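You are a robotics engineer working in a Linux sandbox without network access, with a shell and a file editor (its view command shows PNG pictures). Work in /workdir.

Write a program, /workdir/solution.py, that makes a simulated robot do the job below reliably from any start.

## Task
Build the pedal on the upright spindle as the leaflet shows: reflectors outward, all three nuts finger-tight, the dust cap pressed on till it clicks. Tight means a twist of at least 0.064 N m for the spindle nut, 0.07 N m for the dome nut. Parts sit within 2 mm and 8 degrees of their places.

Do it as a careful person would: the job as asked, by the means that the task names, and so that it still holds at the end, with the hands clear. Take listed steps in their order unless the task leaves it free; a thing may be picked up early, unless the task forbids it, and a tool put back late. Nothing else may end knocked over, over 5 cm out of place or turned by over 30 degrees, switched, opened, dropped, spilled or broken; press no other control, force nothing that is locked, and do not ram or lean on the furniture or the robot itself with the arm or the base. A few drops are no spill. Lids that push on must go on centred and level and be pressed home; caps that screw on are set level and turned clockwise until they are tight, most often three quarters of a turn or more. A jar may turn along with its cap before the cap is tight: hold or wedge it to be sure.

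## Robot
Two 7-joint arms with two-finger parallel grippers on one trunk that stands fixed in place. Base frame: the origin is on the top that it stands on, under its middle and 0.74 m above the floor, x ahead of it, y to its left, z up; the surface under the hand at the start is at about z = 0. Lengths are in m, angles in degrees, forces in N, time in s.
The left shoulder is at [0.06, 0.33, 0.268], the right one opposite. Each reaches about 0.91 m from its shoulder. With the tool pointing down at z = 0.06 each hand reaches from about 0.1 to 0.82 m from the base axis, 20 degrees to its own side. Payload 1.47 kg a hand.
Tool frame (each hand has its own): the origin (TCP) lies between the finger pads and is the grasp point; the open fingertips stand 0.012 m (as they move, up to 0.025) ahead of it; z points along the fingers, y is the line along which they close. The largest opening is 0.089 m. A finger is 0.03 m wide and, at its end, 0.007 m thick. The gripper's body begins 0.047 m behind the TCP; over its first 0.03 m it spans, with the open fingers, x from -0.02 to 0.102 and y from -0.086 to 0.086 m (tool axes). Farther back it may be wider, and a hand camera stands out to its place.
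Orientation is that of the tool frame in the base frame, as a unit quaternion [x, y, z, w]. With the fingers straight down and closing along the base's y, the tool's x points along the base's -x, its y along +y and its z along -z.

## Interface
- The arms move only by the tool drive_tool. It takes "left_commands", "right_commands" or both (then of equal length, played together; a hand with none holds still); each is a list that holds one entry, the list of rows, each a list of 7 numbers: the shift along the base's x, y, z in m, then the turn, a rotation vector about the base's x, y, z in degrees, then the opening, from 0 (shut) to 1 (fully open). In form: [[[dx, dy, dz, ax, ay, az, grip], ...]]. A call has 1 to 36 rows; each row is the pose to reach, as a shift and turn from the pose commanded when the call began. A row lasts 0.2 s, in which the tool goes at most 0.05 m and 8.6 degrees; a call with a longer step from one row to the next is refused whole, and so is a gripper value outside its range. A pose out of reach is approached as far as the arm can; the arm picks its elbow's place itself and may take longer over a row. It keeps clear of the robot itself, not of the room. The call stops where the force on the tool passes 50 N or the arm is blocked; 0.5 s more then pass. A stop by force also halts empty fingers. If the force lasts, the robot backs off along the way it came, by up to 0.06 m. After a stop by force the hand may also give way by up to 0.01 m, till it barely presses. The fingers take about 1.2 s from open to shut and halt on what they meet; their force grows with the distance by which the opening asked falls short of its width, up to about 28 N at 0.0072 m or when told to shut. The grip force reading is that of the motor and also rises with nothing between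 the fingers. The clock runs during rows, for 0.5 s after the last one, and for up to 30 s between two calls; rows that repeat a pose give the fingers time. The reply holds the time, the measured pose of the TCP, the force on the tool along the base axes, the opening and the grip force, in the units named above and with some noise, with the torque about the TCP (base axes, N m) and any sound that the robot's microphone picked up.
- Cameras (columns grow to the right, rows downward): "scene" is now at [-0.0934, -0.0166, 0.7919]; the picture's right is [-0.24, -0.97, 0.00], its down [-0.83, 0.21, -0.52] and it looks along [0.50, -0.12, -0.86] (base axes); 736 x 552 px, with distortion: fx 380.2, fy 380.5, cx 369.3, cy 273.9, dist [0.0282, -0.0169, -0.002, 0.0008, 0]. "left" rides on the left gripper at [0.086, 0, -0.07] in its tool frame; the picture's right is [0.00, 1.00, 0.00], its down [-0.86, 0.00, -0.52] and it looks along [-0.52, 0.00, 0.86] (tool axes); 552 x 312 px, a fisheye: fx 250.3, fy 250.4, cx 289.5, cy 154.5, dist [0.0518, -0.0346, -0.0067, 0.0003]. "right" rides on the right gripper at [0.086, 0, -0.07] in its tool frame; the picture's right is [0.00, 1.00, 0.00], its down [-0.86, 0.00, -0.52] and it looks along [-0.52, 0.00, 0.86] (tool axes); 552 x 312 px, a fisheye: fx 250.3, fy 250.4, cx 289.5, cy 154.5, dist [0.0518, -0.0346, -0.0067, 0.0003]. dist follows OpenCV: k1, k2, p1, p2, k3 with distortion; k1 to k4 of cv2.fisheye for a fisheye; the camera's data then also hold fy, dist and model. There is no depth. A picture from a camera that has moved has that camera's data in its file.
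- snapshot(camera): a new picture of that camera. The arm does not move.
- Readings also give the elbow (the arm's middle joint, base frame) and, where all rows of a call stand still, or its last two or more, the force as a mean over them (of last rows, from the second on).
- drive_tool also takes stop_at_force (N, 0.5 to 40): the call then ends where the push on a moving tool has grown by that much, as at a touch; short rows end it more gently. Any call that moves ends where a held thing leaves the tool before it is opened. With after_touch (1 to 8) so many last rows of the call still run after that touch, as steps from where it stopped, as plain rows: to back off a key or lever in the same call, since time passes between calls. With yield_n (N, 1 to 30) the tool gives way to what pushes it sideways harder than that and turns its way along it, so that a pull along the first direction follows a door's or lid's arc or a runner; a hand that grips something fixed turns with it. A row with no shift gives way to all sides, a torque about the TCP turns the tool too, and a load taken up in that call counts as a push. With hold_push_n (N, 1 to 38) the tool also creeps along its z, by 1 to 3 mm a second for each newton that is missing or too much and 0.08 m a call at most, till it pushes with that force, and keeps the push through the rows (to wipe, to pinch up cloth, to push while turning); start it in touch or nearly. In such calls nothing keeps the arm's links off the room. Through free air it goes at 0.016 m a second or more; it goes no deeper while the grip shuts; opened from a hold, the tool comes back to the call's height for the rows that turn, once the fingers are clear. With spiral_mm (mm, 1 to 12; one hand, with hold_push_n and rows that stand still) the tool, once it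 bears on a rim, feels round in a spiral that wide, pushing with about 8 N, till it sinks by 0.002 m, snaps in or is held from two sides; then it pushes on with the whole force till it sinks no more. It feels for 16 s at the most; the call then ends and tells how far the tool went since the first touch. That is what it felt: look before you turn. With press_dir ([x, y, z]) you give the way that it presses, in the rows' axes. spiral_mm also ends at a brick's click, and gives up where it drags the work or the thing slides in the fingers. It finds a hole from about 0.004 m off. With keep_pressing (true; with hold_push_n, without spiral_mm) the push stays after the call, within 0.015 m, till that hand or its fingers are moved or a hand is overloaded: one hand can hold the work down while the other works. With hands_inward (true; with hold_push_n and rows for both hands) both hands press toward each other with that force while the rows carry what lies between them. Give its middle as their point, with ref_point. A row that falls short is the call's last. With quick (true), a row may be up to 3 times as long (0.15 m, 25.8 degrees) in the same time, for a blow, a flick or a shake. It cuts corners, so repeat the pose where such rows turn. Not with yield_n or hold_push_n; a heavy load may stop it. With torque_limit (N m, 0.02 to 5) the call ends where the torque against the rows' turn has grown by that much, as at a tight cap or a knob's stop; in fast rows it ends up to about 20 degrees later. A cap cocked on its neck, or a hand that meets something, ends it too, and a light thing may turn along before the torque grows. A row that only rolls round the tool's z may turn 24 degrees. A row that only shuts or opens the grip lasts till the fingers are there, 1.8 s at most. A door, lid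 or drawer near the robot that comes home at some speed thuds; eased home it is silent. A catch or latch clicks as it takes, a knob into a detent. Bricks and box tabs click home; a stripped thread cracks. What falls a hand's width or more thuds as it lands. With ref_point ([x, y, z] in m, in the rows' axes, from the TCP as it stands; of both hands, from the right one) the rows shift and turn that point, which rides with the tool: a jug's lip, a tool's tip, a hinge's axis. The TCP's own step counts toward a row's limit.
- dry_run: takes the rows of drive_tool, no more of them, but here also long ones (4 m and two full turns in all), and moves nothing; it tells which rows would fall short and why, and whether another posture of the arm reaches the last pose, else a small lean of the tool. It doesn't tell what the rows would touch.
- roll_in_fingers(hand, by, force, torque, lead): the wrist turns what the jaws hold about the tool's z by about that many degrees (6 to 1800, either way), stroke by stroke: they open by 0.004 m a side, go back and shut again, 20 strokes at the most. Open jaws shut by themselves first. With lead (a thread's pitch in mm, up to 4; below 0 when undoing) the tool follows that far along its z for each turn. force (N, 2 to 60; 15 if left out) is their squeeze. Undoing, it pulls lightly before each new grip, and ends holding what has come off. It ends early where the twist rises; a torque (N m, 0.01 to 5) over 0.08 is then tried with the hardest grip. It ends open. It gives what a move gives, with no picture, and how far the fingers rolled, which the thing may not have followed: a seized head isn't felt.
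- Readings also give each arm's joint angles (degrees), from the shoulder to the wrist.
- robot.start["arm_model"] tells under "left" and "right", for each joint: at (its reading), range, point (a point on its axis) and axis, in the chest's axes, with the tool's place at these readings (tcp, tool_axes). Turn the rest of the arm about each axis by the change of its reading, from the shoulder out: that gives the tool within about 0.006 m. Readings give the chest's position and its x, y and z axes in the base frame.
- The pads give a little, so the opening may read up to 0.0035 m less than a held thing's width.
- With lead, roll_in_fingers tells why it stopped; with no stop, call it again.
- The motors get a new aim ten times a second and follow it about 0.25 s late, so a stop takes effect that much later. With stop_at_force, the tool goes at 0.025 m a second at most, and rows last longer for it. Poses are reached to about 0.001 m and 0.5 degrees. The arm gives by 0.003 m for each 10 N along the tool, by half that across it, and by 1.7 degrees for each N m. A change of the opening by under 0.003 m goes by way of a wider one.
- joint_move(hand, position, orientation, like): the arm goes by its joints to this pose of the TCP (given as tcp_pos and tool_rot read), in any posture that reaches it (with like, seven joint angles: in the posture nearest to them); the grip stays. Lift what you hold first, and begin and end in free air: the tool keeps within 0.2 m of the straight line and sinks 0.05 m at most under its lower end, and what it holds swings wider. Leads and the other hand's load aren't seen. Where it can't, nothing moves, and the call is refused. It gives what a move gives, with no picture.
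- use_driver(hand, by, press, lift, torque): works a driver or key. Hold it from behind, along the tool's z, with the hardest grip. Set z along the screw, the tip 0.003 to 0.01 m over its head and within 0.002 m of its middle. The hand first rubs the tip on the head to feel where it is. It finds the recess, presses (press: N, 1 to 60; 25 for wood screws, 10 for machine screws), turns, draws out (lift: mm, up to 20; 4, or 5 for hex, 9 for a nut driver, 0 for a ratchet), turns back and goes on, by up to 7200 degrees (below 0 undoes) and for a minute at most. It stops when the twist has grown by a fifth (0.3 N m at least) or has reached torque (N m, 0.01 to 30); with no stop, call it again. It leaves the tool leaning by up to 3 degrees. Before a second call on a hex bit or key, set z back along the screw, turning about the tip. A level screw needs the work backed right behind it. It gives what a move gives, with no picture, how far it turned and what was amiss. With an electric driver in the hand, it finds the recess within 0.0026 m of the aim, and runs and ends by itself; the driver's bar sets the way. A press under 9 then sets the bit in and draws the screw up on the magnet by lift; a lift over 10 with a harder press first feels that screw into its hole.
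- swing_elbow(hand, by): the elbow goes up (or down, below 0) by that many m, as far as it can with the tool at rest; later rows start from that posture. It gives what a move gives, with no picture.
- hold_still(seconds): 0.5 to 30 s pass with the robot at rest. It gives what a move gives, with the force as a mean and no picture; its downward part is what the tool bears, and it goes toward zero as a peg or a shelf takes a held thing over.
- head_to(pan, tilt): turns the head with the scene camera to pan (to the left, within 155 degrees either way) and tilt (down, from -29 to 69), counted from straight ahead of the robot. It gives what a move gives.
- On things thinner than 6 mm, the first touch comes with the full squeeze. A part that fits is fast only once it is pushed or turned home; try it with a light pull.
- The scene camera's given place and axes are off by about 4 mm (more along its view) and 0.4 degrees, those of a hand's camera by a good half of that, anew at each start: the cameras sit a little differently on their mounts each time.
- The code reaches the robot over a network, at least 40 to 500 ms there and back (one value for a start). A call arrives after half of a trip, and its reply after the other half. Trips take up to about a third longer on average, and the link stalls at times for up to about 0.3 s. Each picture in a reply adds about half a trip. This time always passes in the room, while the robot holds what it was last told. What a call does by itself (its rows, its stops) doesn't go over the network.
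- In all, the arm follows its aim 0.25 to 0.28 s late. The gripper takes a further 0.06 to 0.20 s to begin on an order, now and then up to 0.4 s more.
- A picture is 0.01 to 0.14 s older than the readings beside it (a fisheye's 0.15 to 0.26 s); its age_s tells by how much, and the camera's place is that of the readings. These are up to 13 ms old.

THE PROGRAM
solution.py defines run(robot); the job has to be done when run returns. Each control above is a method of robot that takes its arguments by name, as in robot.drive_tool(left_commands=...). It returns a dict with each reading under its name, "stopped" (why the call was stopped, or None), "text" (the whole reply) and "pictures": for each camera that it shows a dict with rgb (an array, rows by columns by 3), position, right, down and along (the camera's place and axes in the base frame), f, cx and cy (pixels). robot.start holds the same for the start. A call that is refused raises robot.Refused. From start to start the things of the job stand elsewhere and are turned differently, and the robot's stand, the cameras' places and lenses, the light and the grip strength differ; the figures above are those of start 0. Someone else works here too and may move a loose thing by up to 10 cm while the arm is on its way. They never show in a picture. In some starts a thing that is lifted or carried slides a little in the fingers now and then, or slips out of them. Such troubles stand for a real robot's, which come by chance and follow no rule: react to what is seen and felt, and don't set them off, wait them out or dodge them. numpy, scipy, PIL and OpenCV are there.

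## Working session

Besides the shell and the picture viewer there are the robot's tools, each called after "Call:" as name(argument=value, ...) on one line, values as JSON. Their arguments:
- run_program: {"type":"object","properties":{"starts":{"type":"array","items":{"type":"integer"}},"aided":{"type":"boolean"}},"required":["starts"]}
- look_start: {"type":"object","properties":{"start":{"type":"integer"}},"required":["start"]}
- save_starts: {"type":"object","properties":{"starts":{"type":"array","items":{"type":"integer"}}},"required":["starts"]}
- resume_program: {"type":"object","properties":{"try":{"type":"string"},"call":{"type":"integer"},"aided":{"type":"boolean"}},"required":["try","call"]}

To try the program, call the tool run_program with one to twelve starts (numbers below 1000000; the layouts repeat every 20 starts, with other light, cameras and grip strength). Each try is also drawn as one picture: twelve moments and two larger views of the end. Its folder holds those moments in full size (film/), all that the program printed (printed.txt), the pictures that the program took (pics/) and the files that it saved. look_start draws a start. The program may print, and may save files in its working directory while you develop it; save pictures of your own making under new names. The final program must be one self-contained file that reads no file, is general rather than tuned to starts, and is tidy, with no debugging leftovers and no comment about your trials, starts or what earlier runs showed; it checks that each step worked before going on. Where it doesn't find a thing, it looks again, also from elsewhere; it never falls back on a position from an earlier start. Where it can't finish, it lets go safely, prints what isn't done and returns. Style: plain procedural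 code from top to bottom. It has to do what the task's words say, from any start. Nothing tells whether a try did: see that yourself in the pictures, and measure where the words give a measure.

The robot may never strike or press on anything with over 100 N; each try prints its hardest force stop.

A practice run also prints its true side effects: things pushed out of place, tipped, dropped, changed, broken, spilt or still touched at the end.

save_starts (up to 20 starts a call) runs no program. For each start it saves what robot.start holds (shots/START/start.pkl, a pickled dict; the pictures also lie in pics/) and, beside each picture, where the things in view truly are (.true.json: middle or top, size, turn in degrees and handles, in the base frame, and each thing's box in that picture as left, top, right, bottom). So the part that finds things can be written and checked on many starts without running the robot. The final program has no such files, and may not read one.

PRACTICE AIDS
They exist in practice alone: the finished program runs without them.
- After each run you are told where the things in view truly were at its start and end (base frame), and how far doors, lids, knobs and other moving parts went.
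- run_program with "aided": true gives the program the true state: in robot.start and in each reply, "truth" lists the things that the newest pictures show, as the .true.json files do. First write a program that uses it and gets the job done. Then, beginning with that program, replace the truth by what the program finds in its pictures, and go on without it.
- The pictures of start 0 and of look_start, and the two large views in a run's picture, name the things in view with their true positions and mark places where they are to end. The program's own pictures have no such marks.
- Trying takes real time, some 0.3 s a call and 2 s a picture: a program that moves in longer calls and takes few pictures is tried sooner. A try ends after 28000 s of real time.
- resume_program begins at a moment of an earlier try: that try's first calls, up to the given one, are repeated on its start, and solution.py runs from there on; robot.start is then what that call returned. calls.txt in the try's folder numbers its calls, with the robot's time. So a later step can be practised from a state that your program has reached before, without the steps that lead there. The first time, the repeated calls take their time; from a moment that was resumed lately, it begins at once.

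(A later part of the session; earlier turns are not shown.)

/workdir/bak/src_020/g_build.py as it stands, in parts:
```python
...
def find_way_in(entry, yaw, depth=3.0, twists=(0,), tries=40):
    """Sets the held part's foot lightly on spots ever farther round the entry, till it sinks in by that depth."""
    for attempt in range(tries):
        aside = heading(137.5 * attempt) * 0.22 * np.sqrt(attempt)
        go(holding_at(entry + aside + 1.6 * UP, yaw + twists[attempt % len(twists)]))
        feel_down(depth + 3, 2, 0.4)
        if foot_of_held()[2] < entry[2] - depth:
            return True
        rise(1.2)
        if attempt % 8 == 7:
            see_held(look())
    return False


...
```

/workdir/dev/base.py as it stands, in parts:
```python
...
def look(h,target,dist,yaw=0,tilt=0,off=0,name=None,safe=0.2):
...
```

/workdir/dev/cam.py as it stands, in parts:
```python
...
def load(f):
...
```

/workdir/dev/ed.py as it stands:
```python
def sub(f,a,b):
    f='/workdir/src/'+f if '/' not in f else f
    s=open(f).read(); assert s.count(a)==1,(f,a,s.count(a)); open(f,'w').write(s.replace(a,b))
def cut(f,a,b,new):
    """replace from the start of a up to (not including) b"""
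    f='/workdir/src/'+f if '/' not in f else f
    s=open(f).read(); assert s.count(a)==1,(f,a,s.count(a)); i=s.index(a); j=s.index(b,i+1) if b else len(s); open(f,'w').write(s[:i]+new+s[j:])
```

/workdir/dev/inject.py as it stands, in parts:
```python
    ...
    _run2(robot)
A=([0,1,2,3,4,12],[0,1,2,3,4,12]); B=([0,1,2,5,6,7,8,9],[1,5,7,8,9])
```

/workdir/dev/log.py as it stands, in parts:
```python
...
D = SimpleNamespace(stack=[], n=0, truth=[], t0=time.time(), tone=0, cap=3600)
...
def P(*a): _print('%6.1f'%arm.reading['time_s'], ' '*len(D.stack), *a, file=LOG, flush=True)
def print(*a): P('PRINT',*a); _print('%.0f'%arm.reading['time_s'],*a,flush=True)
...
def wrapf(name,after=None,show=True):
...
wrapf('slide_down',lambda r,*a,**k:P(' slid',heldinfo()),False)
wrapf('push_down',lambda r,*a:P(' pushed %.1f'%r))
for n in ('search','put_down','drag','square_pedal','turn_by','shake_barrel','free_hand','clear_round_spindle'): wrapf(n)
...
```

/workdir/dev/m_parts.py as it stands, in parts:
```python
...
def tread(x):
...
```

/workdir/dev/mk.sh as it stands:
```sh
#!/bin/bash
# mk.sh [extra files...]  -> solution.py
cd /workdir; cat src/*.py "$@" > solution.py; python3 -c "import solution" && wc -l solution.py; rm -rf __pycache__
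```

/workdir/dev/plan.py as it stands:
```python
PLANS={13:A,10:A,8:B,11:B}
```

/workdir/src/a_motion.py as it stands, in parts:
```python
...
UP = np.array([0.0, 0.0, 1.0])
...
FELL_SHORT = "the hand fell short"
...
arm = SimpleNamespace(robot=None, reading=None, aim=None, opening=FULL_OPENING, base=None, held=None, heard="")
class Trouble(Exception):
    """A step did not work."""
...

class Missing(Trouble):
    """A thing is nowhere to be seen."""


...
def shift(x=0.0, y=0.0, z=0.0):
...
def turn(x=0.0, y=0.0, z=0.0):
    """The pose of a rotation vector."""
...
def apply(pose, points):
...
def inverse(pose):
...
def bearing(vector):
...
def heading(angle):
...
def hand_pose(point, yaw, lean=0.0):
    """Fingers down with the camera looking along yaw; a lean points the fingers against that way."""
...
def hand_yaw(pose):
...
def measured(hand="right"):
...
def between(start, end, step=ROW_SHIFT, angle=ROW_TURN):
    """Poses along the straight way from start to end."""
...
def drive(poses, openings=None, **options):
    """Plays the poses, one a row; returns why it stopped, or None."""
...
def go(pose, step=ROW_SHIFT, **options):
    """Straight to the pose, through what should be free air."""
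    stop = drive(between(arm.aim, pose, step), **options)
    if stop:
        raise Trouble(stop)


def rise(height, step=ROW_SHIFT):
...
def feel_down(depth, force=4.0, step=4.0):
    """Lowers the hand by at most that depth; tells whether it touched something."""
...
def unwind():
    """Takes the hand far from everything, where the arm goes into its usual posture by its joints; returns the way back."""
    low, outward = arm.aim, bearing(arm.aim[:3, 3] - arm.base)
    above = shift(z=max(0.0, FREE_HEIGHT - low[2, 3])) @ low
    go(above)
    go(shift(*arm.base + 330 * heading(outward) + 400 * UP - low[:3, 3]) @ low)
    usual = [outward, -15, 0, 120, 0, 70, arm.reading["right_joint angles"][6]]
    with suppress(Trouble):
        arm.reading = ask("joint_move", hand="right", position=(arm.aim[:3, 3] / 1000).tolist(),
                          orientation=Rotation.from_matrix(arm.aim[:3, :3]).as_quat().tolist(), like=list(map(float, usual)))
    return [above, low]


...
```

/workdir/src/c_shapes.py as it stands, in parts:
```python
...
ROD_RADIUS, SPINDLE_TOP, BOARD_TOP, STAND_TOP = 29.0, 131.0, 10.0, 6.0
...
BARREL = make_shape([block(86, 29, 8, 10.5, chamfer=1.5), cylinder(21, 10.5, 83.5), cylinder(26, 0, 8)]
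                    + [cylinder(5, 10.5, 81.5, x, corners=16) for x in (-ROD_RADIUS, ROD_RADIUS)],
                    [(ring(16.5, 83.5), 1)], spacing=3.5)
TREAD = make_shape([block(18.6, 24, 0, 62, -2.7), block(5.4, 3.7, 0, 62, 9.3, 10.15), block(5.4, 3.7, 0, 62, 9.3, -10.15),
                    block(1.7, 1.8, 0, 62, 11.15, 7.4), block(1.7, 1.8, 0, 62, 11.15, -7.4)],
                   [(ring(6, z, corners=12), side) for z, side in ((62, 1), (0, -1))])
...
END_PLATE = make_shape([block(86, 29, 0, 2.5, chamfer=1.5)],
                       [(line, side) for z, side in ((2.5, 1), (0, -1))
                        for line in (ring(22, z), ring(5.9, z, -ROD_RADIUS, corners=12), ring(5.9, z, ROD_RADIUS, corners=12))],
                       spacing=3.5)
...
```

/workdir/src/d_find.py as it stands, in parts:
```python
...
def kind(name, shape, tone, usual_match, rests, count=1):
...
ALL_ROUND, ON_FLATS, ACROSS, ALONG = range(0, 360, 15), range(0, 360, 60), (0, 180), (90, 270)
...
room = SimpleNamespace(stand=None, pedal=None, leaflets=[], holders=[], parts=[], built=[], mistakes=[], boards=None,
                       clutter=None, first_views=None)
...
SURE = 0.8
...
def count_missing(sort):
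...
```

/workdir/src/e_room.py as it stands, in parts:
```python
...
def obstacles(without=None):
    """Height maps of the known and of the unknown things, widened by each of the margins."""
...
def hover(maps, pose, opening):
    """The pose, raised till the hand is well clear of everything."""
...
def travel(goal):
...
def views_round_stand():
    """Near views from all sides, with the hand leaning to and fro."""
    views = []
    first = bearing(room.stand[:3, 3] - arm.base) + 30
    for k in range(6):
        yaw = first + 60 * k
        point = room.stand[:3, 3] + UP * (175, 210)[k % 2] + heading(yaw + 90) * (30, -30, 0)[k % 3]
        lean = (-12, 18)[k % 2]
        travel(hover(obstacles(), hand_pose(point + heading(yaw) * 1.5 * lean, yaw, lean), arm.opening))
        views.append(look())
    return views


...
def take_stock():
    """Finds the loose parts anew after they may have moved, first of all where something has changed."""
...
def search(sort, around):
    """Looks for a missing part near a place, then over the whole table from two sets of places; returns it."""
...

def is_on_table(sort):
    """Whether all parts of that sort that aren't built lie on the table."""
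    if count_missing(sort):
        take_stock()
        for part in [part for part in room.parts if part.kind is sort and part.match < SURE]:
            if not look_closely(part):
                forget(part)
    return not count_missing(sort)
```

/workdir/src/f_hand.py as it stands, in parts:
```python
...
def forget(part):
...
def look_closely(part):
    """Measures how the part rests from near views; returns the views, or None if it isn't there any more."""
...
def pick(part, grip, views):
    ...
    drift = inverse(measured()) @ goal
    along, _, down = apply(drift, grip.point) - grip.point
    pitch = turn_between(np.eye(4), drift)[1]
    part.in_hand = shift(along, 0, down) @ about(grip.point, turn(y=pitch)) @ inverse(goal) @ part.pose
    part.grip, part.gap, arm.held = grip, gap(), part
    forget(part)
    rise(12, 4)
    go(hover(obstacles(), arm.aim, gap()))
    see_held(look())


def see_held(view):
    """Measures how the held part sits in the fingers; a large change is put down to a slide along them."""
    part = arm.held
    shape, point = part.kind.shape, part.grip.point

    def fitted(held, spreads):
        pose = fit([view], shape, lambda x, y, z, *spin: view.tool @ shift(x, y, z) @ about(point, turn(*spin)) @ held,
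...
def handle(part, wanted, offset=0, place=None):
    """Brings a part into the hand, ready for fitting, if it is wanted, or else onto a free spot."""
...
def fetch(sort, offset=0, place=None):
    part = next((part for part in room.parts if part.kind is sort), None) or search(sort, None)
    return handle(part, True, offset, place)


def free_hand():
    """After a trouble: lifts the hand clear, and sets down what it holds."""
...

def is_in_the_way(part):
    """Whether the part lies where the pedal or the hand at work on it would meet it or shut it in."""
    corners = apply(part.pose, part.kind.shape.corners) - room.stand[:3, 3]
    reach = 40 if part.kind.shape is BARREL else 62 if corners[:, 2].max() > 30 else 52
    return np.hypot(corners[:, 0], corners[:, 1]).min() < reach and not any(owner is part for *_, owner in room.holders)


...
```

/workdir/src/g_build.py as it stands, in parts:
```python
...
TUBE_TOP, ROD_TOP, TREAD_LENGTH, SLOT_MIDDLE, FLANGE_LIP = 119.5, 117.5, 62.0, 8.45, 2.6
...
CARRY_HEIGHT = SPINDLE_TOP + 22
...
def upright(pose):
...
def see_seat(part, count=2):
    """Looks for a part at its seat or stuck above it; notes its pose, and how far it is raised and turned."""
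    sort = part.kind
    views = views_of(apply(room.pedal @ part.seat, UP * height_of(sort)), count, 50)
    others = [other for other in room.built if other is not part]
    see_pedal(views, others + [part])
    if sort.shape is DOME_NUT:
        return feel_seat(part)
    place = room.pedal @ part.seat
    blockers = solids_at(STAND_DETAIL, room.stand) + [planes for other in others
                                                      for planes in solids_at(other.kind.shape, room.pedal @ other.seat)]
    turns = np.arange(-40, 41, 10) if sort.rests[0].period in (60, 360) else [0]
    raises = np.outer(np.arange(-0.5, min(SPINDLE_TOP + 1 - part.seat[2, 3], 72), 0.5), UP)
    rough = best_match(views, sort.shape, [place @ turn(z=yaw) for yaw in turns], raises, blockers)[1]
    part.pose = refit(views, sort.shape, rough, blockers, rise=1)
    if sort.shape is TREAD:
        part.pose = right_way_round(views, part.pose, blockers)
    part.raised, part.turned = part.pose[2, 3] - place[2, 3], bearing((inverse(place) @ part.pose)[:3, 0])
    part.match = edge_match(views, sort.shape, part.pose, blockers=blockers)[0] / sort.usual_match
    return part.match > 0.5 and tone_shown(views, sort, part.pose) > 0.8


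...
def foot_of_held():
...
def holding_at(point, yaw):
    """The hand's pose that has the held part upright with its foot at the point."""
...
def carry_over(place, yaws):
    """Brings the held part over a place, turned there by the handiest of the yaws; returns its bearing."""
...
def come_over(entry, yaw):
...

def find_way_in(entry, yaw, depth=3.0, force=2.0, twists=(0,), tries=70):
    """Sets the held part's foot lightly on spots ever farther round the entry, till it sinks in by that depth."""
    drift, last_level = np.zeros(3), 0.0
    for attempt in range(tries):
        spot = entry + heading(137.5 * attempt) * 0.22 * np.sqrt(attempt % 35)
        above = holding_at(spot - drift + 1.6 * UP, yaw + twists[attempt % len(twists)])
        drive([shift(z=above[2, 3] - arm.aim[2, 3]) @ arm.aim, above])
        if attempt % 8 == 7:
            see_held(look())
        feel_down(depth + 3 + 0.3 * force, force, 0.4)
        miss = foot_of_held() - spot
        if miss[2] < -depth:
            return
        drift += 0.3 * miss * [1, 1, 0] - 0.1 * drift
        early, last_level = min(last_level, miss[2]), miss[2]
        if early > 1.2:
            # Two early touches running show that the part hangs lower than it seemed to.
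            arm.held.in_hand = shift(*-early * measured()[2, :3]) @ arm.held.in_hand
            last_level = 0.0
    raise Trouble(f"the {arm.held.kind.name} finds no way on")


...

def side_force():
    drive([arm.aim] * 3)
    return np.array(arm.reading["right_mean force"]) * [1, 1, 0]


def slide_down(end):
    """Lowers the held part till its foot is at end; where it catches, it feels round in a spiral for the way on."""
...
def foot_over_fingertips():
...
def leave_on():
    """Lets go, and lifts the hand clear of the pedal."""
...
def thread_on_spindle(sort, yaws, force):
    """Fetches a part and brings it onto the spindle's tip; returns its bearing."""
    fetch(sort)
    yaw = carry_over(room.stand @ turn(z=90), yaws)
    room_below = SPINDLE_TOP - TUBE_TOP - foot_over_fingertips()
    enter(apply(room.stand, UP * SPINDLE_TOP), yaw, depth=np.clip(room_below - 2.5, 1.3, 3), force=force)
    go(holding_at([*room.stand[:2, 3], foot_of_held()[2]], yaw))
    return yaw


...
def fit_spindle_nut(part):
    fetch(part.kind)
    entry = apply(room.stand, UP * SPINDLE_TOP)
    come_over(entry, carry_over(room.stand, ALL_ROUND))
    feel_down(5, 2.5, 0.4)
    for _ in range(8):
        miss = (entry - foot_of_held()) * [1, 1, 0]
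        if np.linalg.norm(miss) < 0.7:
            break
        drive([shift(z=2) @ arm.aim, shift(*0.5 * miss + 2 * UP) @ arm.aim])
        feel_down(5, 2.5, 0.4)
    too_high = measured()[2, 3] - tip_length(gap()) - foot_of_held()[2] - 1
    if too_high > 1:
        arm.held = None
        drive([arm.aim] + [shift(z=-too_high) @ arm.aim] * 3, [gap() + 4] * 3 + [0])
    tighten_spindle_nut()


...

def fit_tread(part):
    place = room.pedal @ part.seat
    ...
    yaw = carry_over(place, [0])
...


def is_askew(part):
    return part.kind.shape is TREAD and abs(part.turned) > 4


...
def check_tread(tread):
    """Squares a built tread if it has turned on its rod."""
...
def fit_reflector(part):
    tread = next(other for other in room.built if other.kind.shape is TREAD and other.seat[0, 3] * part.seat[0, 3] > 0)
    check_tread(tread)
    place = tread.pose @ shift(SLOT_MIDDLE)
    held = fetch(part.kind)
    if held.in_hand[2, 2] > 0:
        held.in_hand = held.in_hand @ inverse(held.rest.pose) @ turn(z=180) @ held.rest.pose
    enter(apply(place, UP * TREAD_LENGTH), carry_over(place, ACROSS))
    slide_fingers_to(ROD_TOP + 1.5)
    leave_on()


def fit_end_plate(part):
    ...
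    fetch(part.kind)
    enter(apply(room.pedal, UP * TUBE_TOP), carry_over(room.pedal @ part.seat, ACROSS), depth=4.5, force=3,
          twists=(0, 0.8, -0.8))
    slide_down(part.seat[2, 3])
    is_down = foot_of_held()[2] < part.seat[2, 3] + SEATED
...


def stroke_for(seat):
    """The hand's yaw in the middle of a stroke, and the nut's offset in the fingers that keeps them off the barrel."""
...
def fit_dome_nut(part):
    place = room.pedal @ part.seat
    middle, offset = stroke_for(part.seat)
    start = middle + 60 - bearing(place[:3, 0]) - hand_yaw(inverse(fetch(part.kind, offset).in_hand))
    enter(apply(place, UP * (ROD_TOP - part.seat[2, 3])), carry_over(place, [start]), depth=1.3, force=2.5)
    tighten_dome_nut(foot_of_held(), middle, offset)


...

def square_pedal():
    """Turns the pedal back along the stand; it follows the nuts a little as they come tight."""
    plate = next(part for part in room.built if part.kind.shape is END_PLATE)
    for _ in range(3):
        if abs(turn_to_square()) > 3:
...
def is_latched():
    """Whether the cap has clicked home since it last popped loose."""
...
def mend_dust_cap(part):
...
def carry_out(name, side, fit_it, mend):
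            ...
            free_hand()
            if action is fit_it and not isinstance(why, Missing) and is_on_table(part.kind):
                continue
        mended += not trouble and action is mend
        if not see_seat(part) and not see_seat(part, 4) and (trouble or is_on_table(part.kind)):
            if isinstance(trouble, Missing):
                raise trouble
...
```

```bash
cd /workdir; export OMP_NUM_THREADS=1 OPENBLAS_NUM_THREADS=1; cat > /tmp/e.py <<'E'
exec(open('/workdir/dev/ed.py').read())
sub('a_motion.py','''class Missing(Trouble):''','''class NoWayIn(Trouble):
    """The held part doesn't go onto or into its place."""


class Missing(Trouble):''')
sub('a_motion.py','''    stop = drive(between(arm.aim, pose, step), **options)
    if stop:
''','''    stop = drive(between(arm.aim, pose, step), **options)
    if stop == FELL_SHORT and np.linalg.norm(arm.reading["right_ft_force"]) < 5:
        stop = drive(between(arm.aim, pose, step), **options)
    if stop:
''')
cut('e_room.py','def is_on_table(sort):',None,'''def is_on_table(sort, least=0.0):
    """Whether all parts of that sort that aren't built lie on the table, each with at least that match."""
    if count_missing(sort):
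        take_stock()
        for part in [part for part in room.parts if part.kind is sort and part.match < SURE]:
            if not look_closely(part):
                forget(part)
    return not count_missing(sort) and all(part.match >= least for part in room.parts if part.kind is sort)
''')
sub('f_hand.py','''    part = next((part for part in room.parts if part.kind is sort), None) or search(sort, None)
    return handle(part, True, offset, place)
''','''    part = max((part for part in room.parts if part.kind is sort), key=lambda part: min(part.match, SURE), default=None)
    return handle(part or search(sort, None), True, offset, place)
''')
sub('f_hand.py','''def is_in_the_way(part):''','''def persist(action, *arguments):
    """The action's result; it is begun anew if it runs into trouble."""
    for _ in range(2):
        try:
            return action(*arguments)
        except Trouble as why:
            print(f"Trying again: {why}.")
            free_hand()
    return action(*arguments)


def is_in_the_way(part):''')
sub('g_build.py','twists=(0,), tries=70):','twists=(0,), tries=35):')
sub('g_build.py','np.sqrt(attempt % 35)','np.sqrt(attempt)')
cut('g_build.py','''    raise Trouble(f"the {arm.held.kind.name} finds no way on")''','def side_force():','''    raise NoWayIn(f"the {arm.held.kind.name} finds no way on")


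def gauge_on(tip, yaw):
    """Touches a rod's tip with the held part's foot, too far aside to go on, to feel how low the part hangs."""
    go(holding_at(tip + 4 * UP, yaw))
    go(holding_at(tip + 4 * UP + 3.5 * arm.aim[:3, 1], yaw))
    if not feel_down(8, 2.5, 0.4):
        raise NoWayIn(f"the {arm.held.kind.name} meets no rod")
    note_hanging_lower(foot_of_held()[2] - tip[2])


def enter(place, yaws, base=None, gauged=False, **options):
    """Brings the held part in at the entry whose pose place() gives; returns its bearing.

    If it finds no way in, the built part that is its base is measured anew.
    """
    for _ in range(4):
        entry, yaw = place()[:3, 3], carry_over(place(), yaws)
        come_over(entry, yaw)
        with suppress(NoWayIn):
            if gauged:
                gauge_on(entry, yaw)
            find_way_in(entry, yaw, **options)
            return yaw
        rise(20, 4)
        if base:
            see_seat(base, 3)
    raise NoWayIn(f"the {arm.held.kind.name} finds no way on")


''')
sub('g_build.py','''    see_held(look())
    go(holding_at(entry + 2 * UP, yaw), 4)


''','''    see_held(look())
    go(holding_at(entry + 4 * UP, yaw), 4)


def note_hanging_lower(by):
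    arm.held.in_hand = shift(*-by * measured()[2, :3]) @ arm.held.in_hand


''')
sub('g_build.py','''    go(holding_at(tip + 4 * UP, yaw))
''','')
sub('g_build.py','''            arm.held.in_hand = shift(*-early * measured()[2, :3]) @ arm.held.in_hand
''','''            note_hanging_lower(early)
''')
sub('g_build.py','''    yaw = carry_over(room.stand @ turn(z=90), yaws)
    room_below = SPINDLE_TOP - TUBE_TOP - foot_over_fingertips()
    enter(apply(room.stand, UP * SPINDLE_TOP), yaw, depth=np.clip(room_below - 2.5, 1.3, 3), force=force)
''','''    room_below = SPINDLE_TOP - TUBE_TOP - foot_over_fingertips()
    yaw = enter(lambda: room.stand @ shift(z=SPINDLE_TOP) @ turn(z=90), yaws, depth=np.clip(room_below - 2.5, 1.3, 3),
                force=force)
''')
sub('g_build.py','''    come_over(entry, carry_over(room.stand, ALL_ROUND))
    feel_down(5, 2.5, 0.4)
''','''    come_over(entry, carry_over(room.stand, ALL_ROUND))
    feel_down(7, 2.5, 0.4)
''')
cut('g_build.py','def fit_tread(part):','def is_askew','''def built_part(shape, like=None):
    """The built part of that shape; of a pair, the one on the same side as the other part."""
    return next(part for part in room.built if part.kind.shape is shape and (not like or part.seat[0, 3] * like.seat[0, 3] > 0))


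def rod_tip(part):
    return room.pedal @ shift(z=ROD_TOP - part.seat[2, 3]) @ part.seat


def fit_tread(part):
    fetch(part.kind, place=shift(z=CARRY_HEIGHT - ROD_TOP) @ upright(rod_tip(part)))
    yaw = enter(lambda: rod_tip(part), [0], built_part(BARREL), force=3)
    slide_down(part.seat[2, 3])
    if foot_of_held()[2] > part.seat[2, 3] + 1.2:
        find_way_in(apply(room.pedal @ part.seat, UP * FLANGE_LIP), yaw, 1.4, 4, (0, -2.5, 2.5, -5, 5), 10)
    leave_on()


''')
sub('g_build.py','''    tread = next(other for other in room.built if other.kind.shape is TREAD and other.seat[0, 3] * part.seat[0, 3] > 0)
    check_tread(tread)
    place = tread.pose @ shift(SLOT_MIDDLE)
''','''    tread = built_part(TREAD, part)
    check_tread(tread)
''')
sub('g_build.py','''    enter(apply(place, UP * TREAD_LENGTH), carry_over(place, ACROSS))
''','''    enter(lambda: tread.pose @ shift(SLOT_MIDDLE, 0, TREAD_LENGTH), ACROSS, tread)
''')
sub('g_build.py','''    enter(apply(room.pedal, UP * TUBE_TOP), carry_over(room.pedal @ part.seat, ACROSS), depth=4.5, force=3,
          twists=(0, 0.8, -0.8))
''','''    enter(lambda: room.pedal @ shift(z=TUBE_TOP), ACROSS, built_part(BARREL), depth=4.5, force=3, twists=(0, 0.8, -0.8))
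''')
sub('g_build.py','''    place = room.pedal @ part.seat
    middle, offset = stroke_for(part.seat)
    start = middle + 60 - bearing(place[:3, 0]) - hand_yaw(inverse(fetch(part.kind, offset).in_hand))
    enter(apply(place, UP * (ROD_TOP - part.seat[2, 3])), carry_over(place, [start]), depth=1.3, force=2.5)
''','''    middle, offset = stroke_for(part.seat)
    start = middle + 60 - bearing(rod_tip(part)[:3, 0]) - hand_yaw(inverse(fetch(part.kind, offset).in_hand))
    enter(lambda: rod_tip(part), [start], built_part(END_PLATE), gauged=True, depth=1.3, force=2.5, tries=20)
''')
sub('g_build.py','''and not isinstance(why, Missing) and is_on_table(part.kind):''','''and not isinstance(why, Missing) and persist(is_on_table, part.kind, SURE):''')
sub('g_build.py','''        if not see_seat(part) and not see_seat(part, 4) and (trouble or is_on_table(part.kind)):
''','''        is_on = persist(see_seat, part) or persist(see_seat, part, 4)
        if not is_on and (trouble or persist(is_on_table, part.kind)):
''')
sub('g_build.py','''        square_pedal()
        if not is_latched():
            mend_dust_cap(room.built[-1])
''','''        persist(square_pedal)
        if not is_latched():
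            persist(mend_dust_cap, room.built[-1])
''')
sub('g_build.py','''    plate = next(part for part in room.built if part.kind.shape is END_PLATE)
''','''    plate = built_part(END_PLATE)
''')
sub('e_room.py','''        travel(hover(obstacles(), hand_pose(point + heading(yaw) * 1.5 * lean, yaw, lean), arm.opening))
''','''        with suppress(Trouble):
            travel(hover(obstacles(), hand_pose(point + heading(yaw) * 1.5 * lean, yaw, lean), arm.opening))
''')
E
python3 /tmp/e.py; grep -n "come_over" src/*.py; dev/mk.sh dev/log.py; python3 dev/mock.py | tail -4
```

```text
src/g_build.py:102:def come_over(entry, yaw):
src/g_build.py:149:        come_over(entry, yaw)
src/g_build.py:311:    come_over(entry, carry_over(room.stand, ALL_ROUND))
src/g_build.py:476:    come_over(apply(room.stand, UP * SPINDLE_TOP), yaw)
2422 solution.py
1196 Trying again: the hand can't get at the dome nut.
1199 Not done: dome nut, dome nut, dust cap, because the dome nut could not be fitted.
1202 END real 15 cpu 16
1202 calls 1202
```

```bash
cd /workdir; cat dev/mock.py
```

```text
# control-flow smoke test: kinematic robot, vision stubbed
import sys,os,glob,pickle
os.makedirs('/tmp/mock',exist_ok=True); os.chdir('/tmp/mock')
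exec(open('/workdir/solution.py').read().replace('def run(robot):','def run(robot):',1))
d=pickle.load(open('/workdir/runs/018_start0/view021.pkl','rb')); S0=pickle.load(open('/workdir/shots/0/start.pkl','rb'))
def mk(x): k=KINDS[x['kind']]; return SimpleNamespace(kind=k,rest=k.rests[0],pose=x['pose'] if not x['rest'] else shift(*x['pose'][:2,3]),match=1)
class R:
    Refused=RuntimeError
    def __init__(s):
        s.start=S0; s.T=shift(*np.array(S0['right_tcp_pos'])*1000)@turn(y=180); s.o=89; s.t=0; s.n=0; s.tight=0; s.told=89
    def rep(s,stop=None,**k):
        s.n+=1; s.t+=1
        return {**S0,'time_s':s.t,'stopped':stop,'right_tcp_pos':s.T[:3,3]/1000,'right_tool_rot':Rotation.from_matrix(s.T[:3,:3]).as_quat(),'right_opening':s.o/1000,'right_mean force':[0,0,0],'truth':d['truth'],**k}
    def drive_tool(s,right_commands=None,**k):
        if not right_commands: return s.rep()
        rows=np.array(right_commands[0]); assert 1<=len(rows)<=36
        prev=np.zeros(7)
        for r in rows:
            a=np.linalg.norm(turn_between(turn(*prev[3:6]),turn(*r[3:6])))
            assert np.linalg.norm(r[:3]-prev[:3])<=0.05*(3 if k.get('quick') else 1) and a<=8.6*(3 if k.get('quick') else 1),(r,prev); prev=r
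        r=rows[-1]; p=s.T[:3,3]+r[:3]*1000; s.T=turn(*r[3:6])@s.T; s.T[:3,3]=p
        o=r[6]*89; pre=max(rows[:,6]*89) or s.told
        s.o=o if o>0 else s.o if pre==0 else 11 if round(pre) in (16,17) else max(pre-FINGER_ROOM,0); s.told=o
        if 'torque_limit' in k:
            s.tight+=1
            if s.tight%22 in(0,21):
                s.T=s.T@turn(z=-rows[-1][5]*-1*0)  ; p=s.T[:3,3].copy(); s.T=turn(*-r[3:6]*0.9)@s.T; s.T[:3,3]=p
                return s.rep('the torque grew',right_wrist_torque=[0,0,0.12])
        return s.rep(**({'heard':'snap'} if k.get('hold_push_n',0)>15 else {}))
    def dry_run(s,**k): assert len(k['right_commands'][0])<=36; return {}
    def hold_still(s,**k): return s.rep()
    def swing_elbow(s,**k): return s.rep()
    def snapshot(s,camera):
        c=s.T@inverse(d['tool'])@shift(*np.array(d['pic']['position'])*1000); A=s.T[:3,:3]@d['tool'][:3,:3].T
        return s.rep(pictures={'right':{**d['pic'],'position':c[:3,3]/1000,**{k:A@d['pic'][k] for k in('right','down','along')}}})
    def roll_in_fingers(s,**k): s.o=21; s.T[2,3]-=8; return s.rep('the twist at the wrist rose to the torque asked for',**{'fingers rolled':900})
def survey():
    camera.table_colour=d['table']; room.stand=room.pedal=d['stand']; room.leaflets=d['leaflets']; room.parts=[mk(x) for x in d['parts']]
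    room.boards,room.clutter=pickle.load(open('/workdir/runs/018_start0/maps.pkl','rb'))
_fit=fit
def fit(views,shape,placed,spreads,*a,**k): return placed(*np.zeros(len(spreads)))
def edge_match(views,shape,pose,moves=np.zeros((1,3)),blockers=()):
    return 0.7-0.01*np.linalg.norm(moves,axis=1)
def examine(views,sort,way,spot,angle,reach=5):
    p=min([p for p in room.parts if p.kind is sort],key=lambda p:np.linalg.norm(middle_of(p)[:2]-spot))
    return SimpleNamespace(kind=sort,rest=way,pose=p.pose,match=1.0*(way is sort.rests[0]))
def tone_shown(*a): return 1
def examine_freely(*a): return []
_pd=push_down
def push_down(*a): _pd(*a); return 0
def develop(view): view.open_sight=np.ones(view.rgb.shape[:2],np.float32)
r=R()
if len(sys.argv)>1:
    import cProfile,pstats; cProfile.run('run(r)','/tmp/prof'); pstats.Stats('/tmp/prof').sort_stats('cumtime').print_stats(28)
else: run(r)
print('calls',r.n)
```

```bash
cd /workdir; export OMP_NUM_THREADS=1 OPENBLAS_NUM_THREADS=1; python3 - <<'E'
exec(open('/workdir/dev/ed.py').read())
sub('/workdir/dev/mock.py','_pd=push_down','''_go=gauge_on
def gauge_on(*a):
    with suppress(NoWayIn): _go(*a)
_pd=push_down''')
sub('/workdir/dev/log.py',"wrapf('push_down',","wrapf('note_hanging_lower',lambda r,by:P(' hangs lower by %.1f'%by),False)\nwrapf('push_down',")
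cut('/workdir/dev/plan.py','A=([0,1,2,3,4,12]',None,'''N=(list(range(13)),[]); A=([0,1,2,3,4],[0,2,3,4]); B=([0,1,2,5,6,7,8],[1,5,7]); C=([0,1,2,5,6,9,10,11,12],[9,10,11,12])
PLANS={8:N,13:N,15:N,1:A,2:A,3:A,4:B,5:B,6:B,7:C,9:C,10:C}
D.cap=2300
''')
E
dev/mk.sh dev/log.py; python3 dev/mock.py | tail -4; dev/mk.sh dev/log.py dev/inject.py dev/plan.py; python3 - <<'E'
import pickle,glob
for f in sorted(glob.glob('/workdir/shots/*/start.pkl')):
    n=int(f.split('/')[-2])
    if n%20 in (0,4,8): print(n,pickle.load(open(f,'rb'))['right_tcp_pos'])
E
grep -l "" runs/*start2[048]/printed.txt
```

```text
2423 solution.py
1450 Trying again: the pedal doesn't stay square to the stand.
1453 Not done: dust cap, because the dust cap could not be fitted.
1456 END real 12 cpu 12
1456 calls 1456
2475 solution.py
0 [0.3538, -0.298, 0.3782]
4 [0.3876, -0.3674, 0.3148]
8 [0.3687, -0.2798, 0.3573]
runs/029_start20/printed.txt
runs/029_start24/printed.txt
runs/029_start28/printed.txtTraceback (most recent call last):
  File "<stdin>", line 7, in <module>
  File "<string>", line 7, in cut
AssertionError: ('/workdir/dev/plan.py', 'A=([0,1,2,3,4,12]', 0)
```

```bash
cd /workdir; cat dev/plan.py | cut -c1-100; cat > dev/plan.py <<'E'
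N=(list(range(13)),[]); A=([0,1,2,3,4],[0,2,3,4]); B=([0,1,2,5,6,7,8],[1,5,7]); C=([0,1,2,5,6,9,10,11,12],[9,10,11,12])
PLANS={8:N,13:N,15:N,1:A,2:A,3:A,4:B,5:B,6:B,7:C,9:C,10:C}
D.cap=2300
E
tail -12 dev/inject.py | cut -c1-120; dev/mk.sh dev/log.py dev/inject.py dev/plan.py; cp -r src bak/src_039
```

```text
PLANS={13:A,10:A,8:B,11:B}

KEYS={0: (0.35, -0.3, 0.38), 1: (0.34, -0.19, 0.35), 2: (0.38, -0.4, 0.38), 3: (0.38, -0.41, 0.36), 4: (0.39, -0.37, 0.3
_run2=run
def run(robot):
    global STEPS,square_pedal,is_latched
    n=min(KEYS,key=lambda n:np.linalg.norm(np.array(KEYS[n])-robot.start['right_tcp_pos']))
    steps,drop=PLANS[n]
    STEPS=[STEPS[i] for i in steps]; D.drop=[steps.index(i) for i in drop]
    if 9 not in steps: square_pedal=lambda:0
    if 12 not in steps: is_latched=lambda:True
    _run2(robot)
A=([0,1,2,3,4,12],[0,1,2,3,4,12]); B=([0,1,2,5,6,7,8,9],[1,5,7,8,9])
2477 solution.py
```

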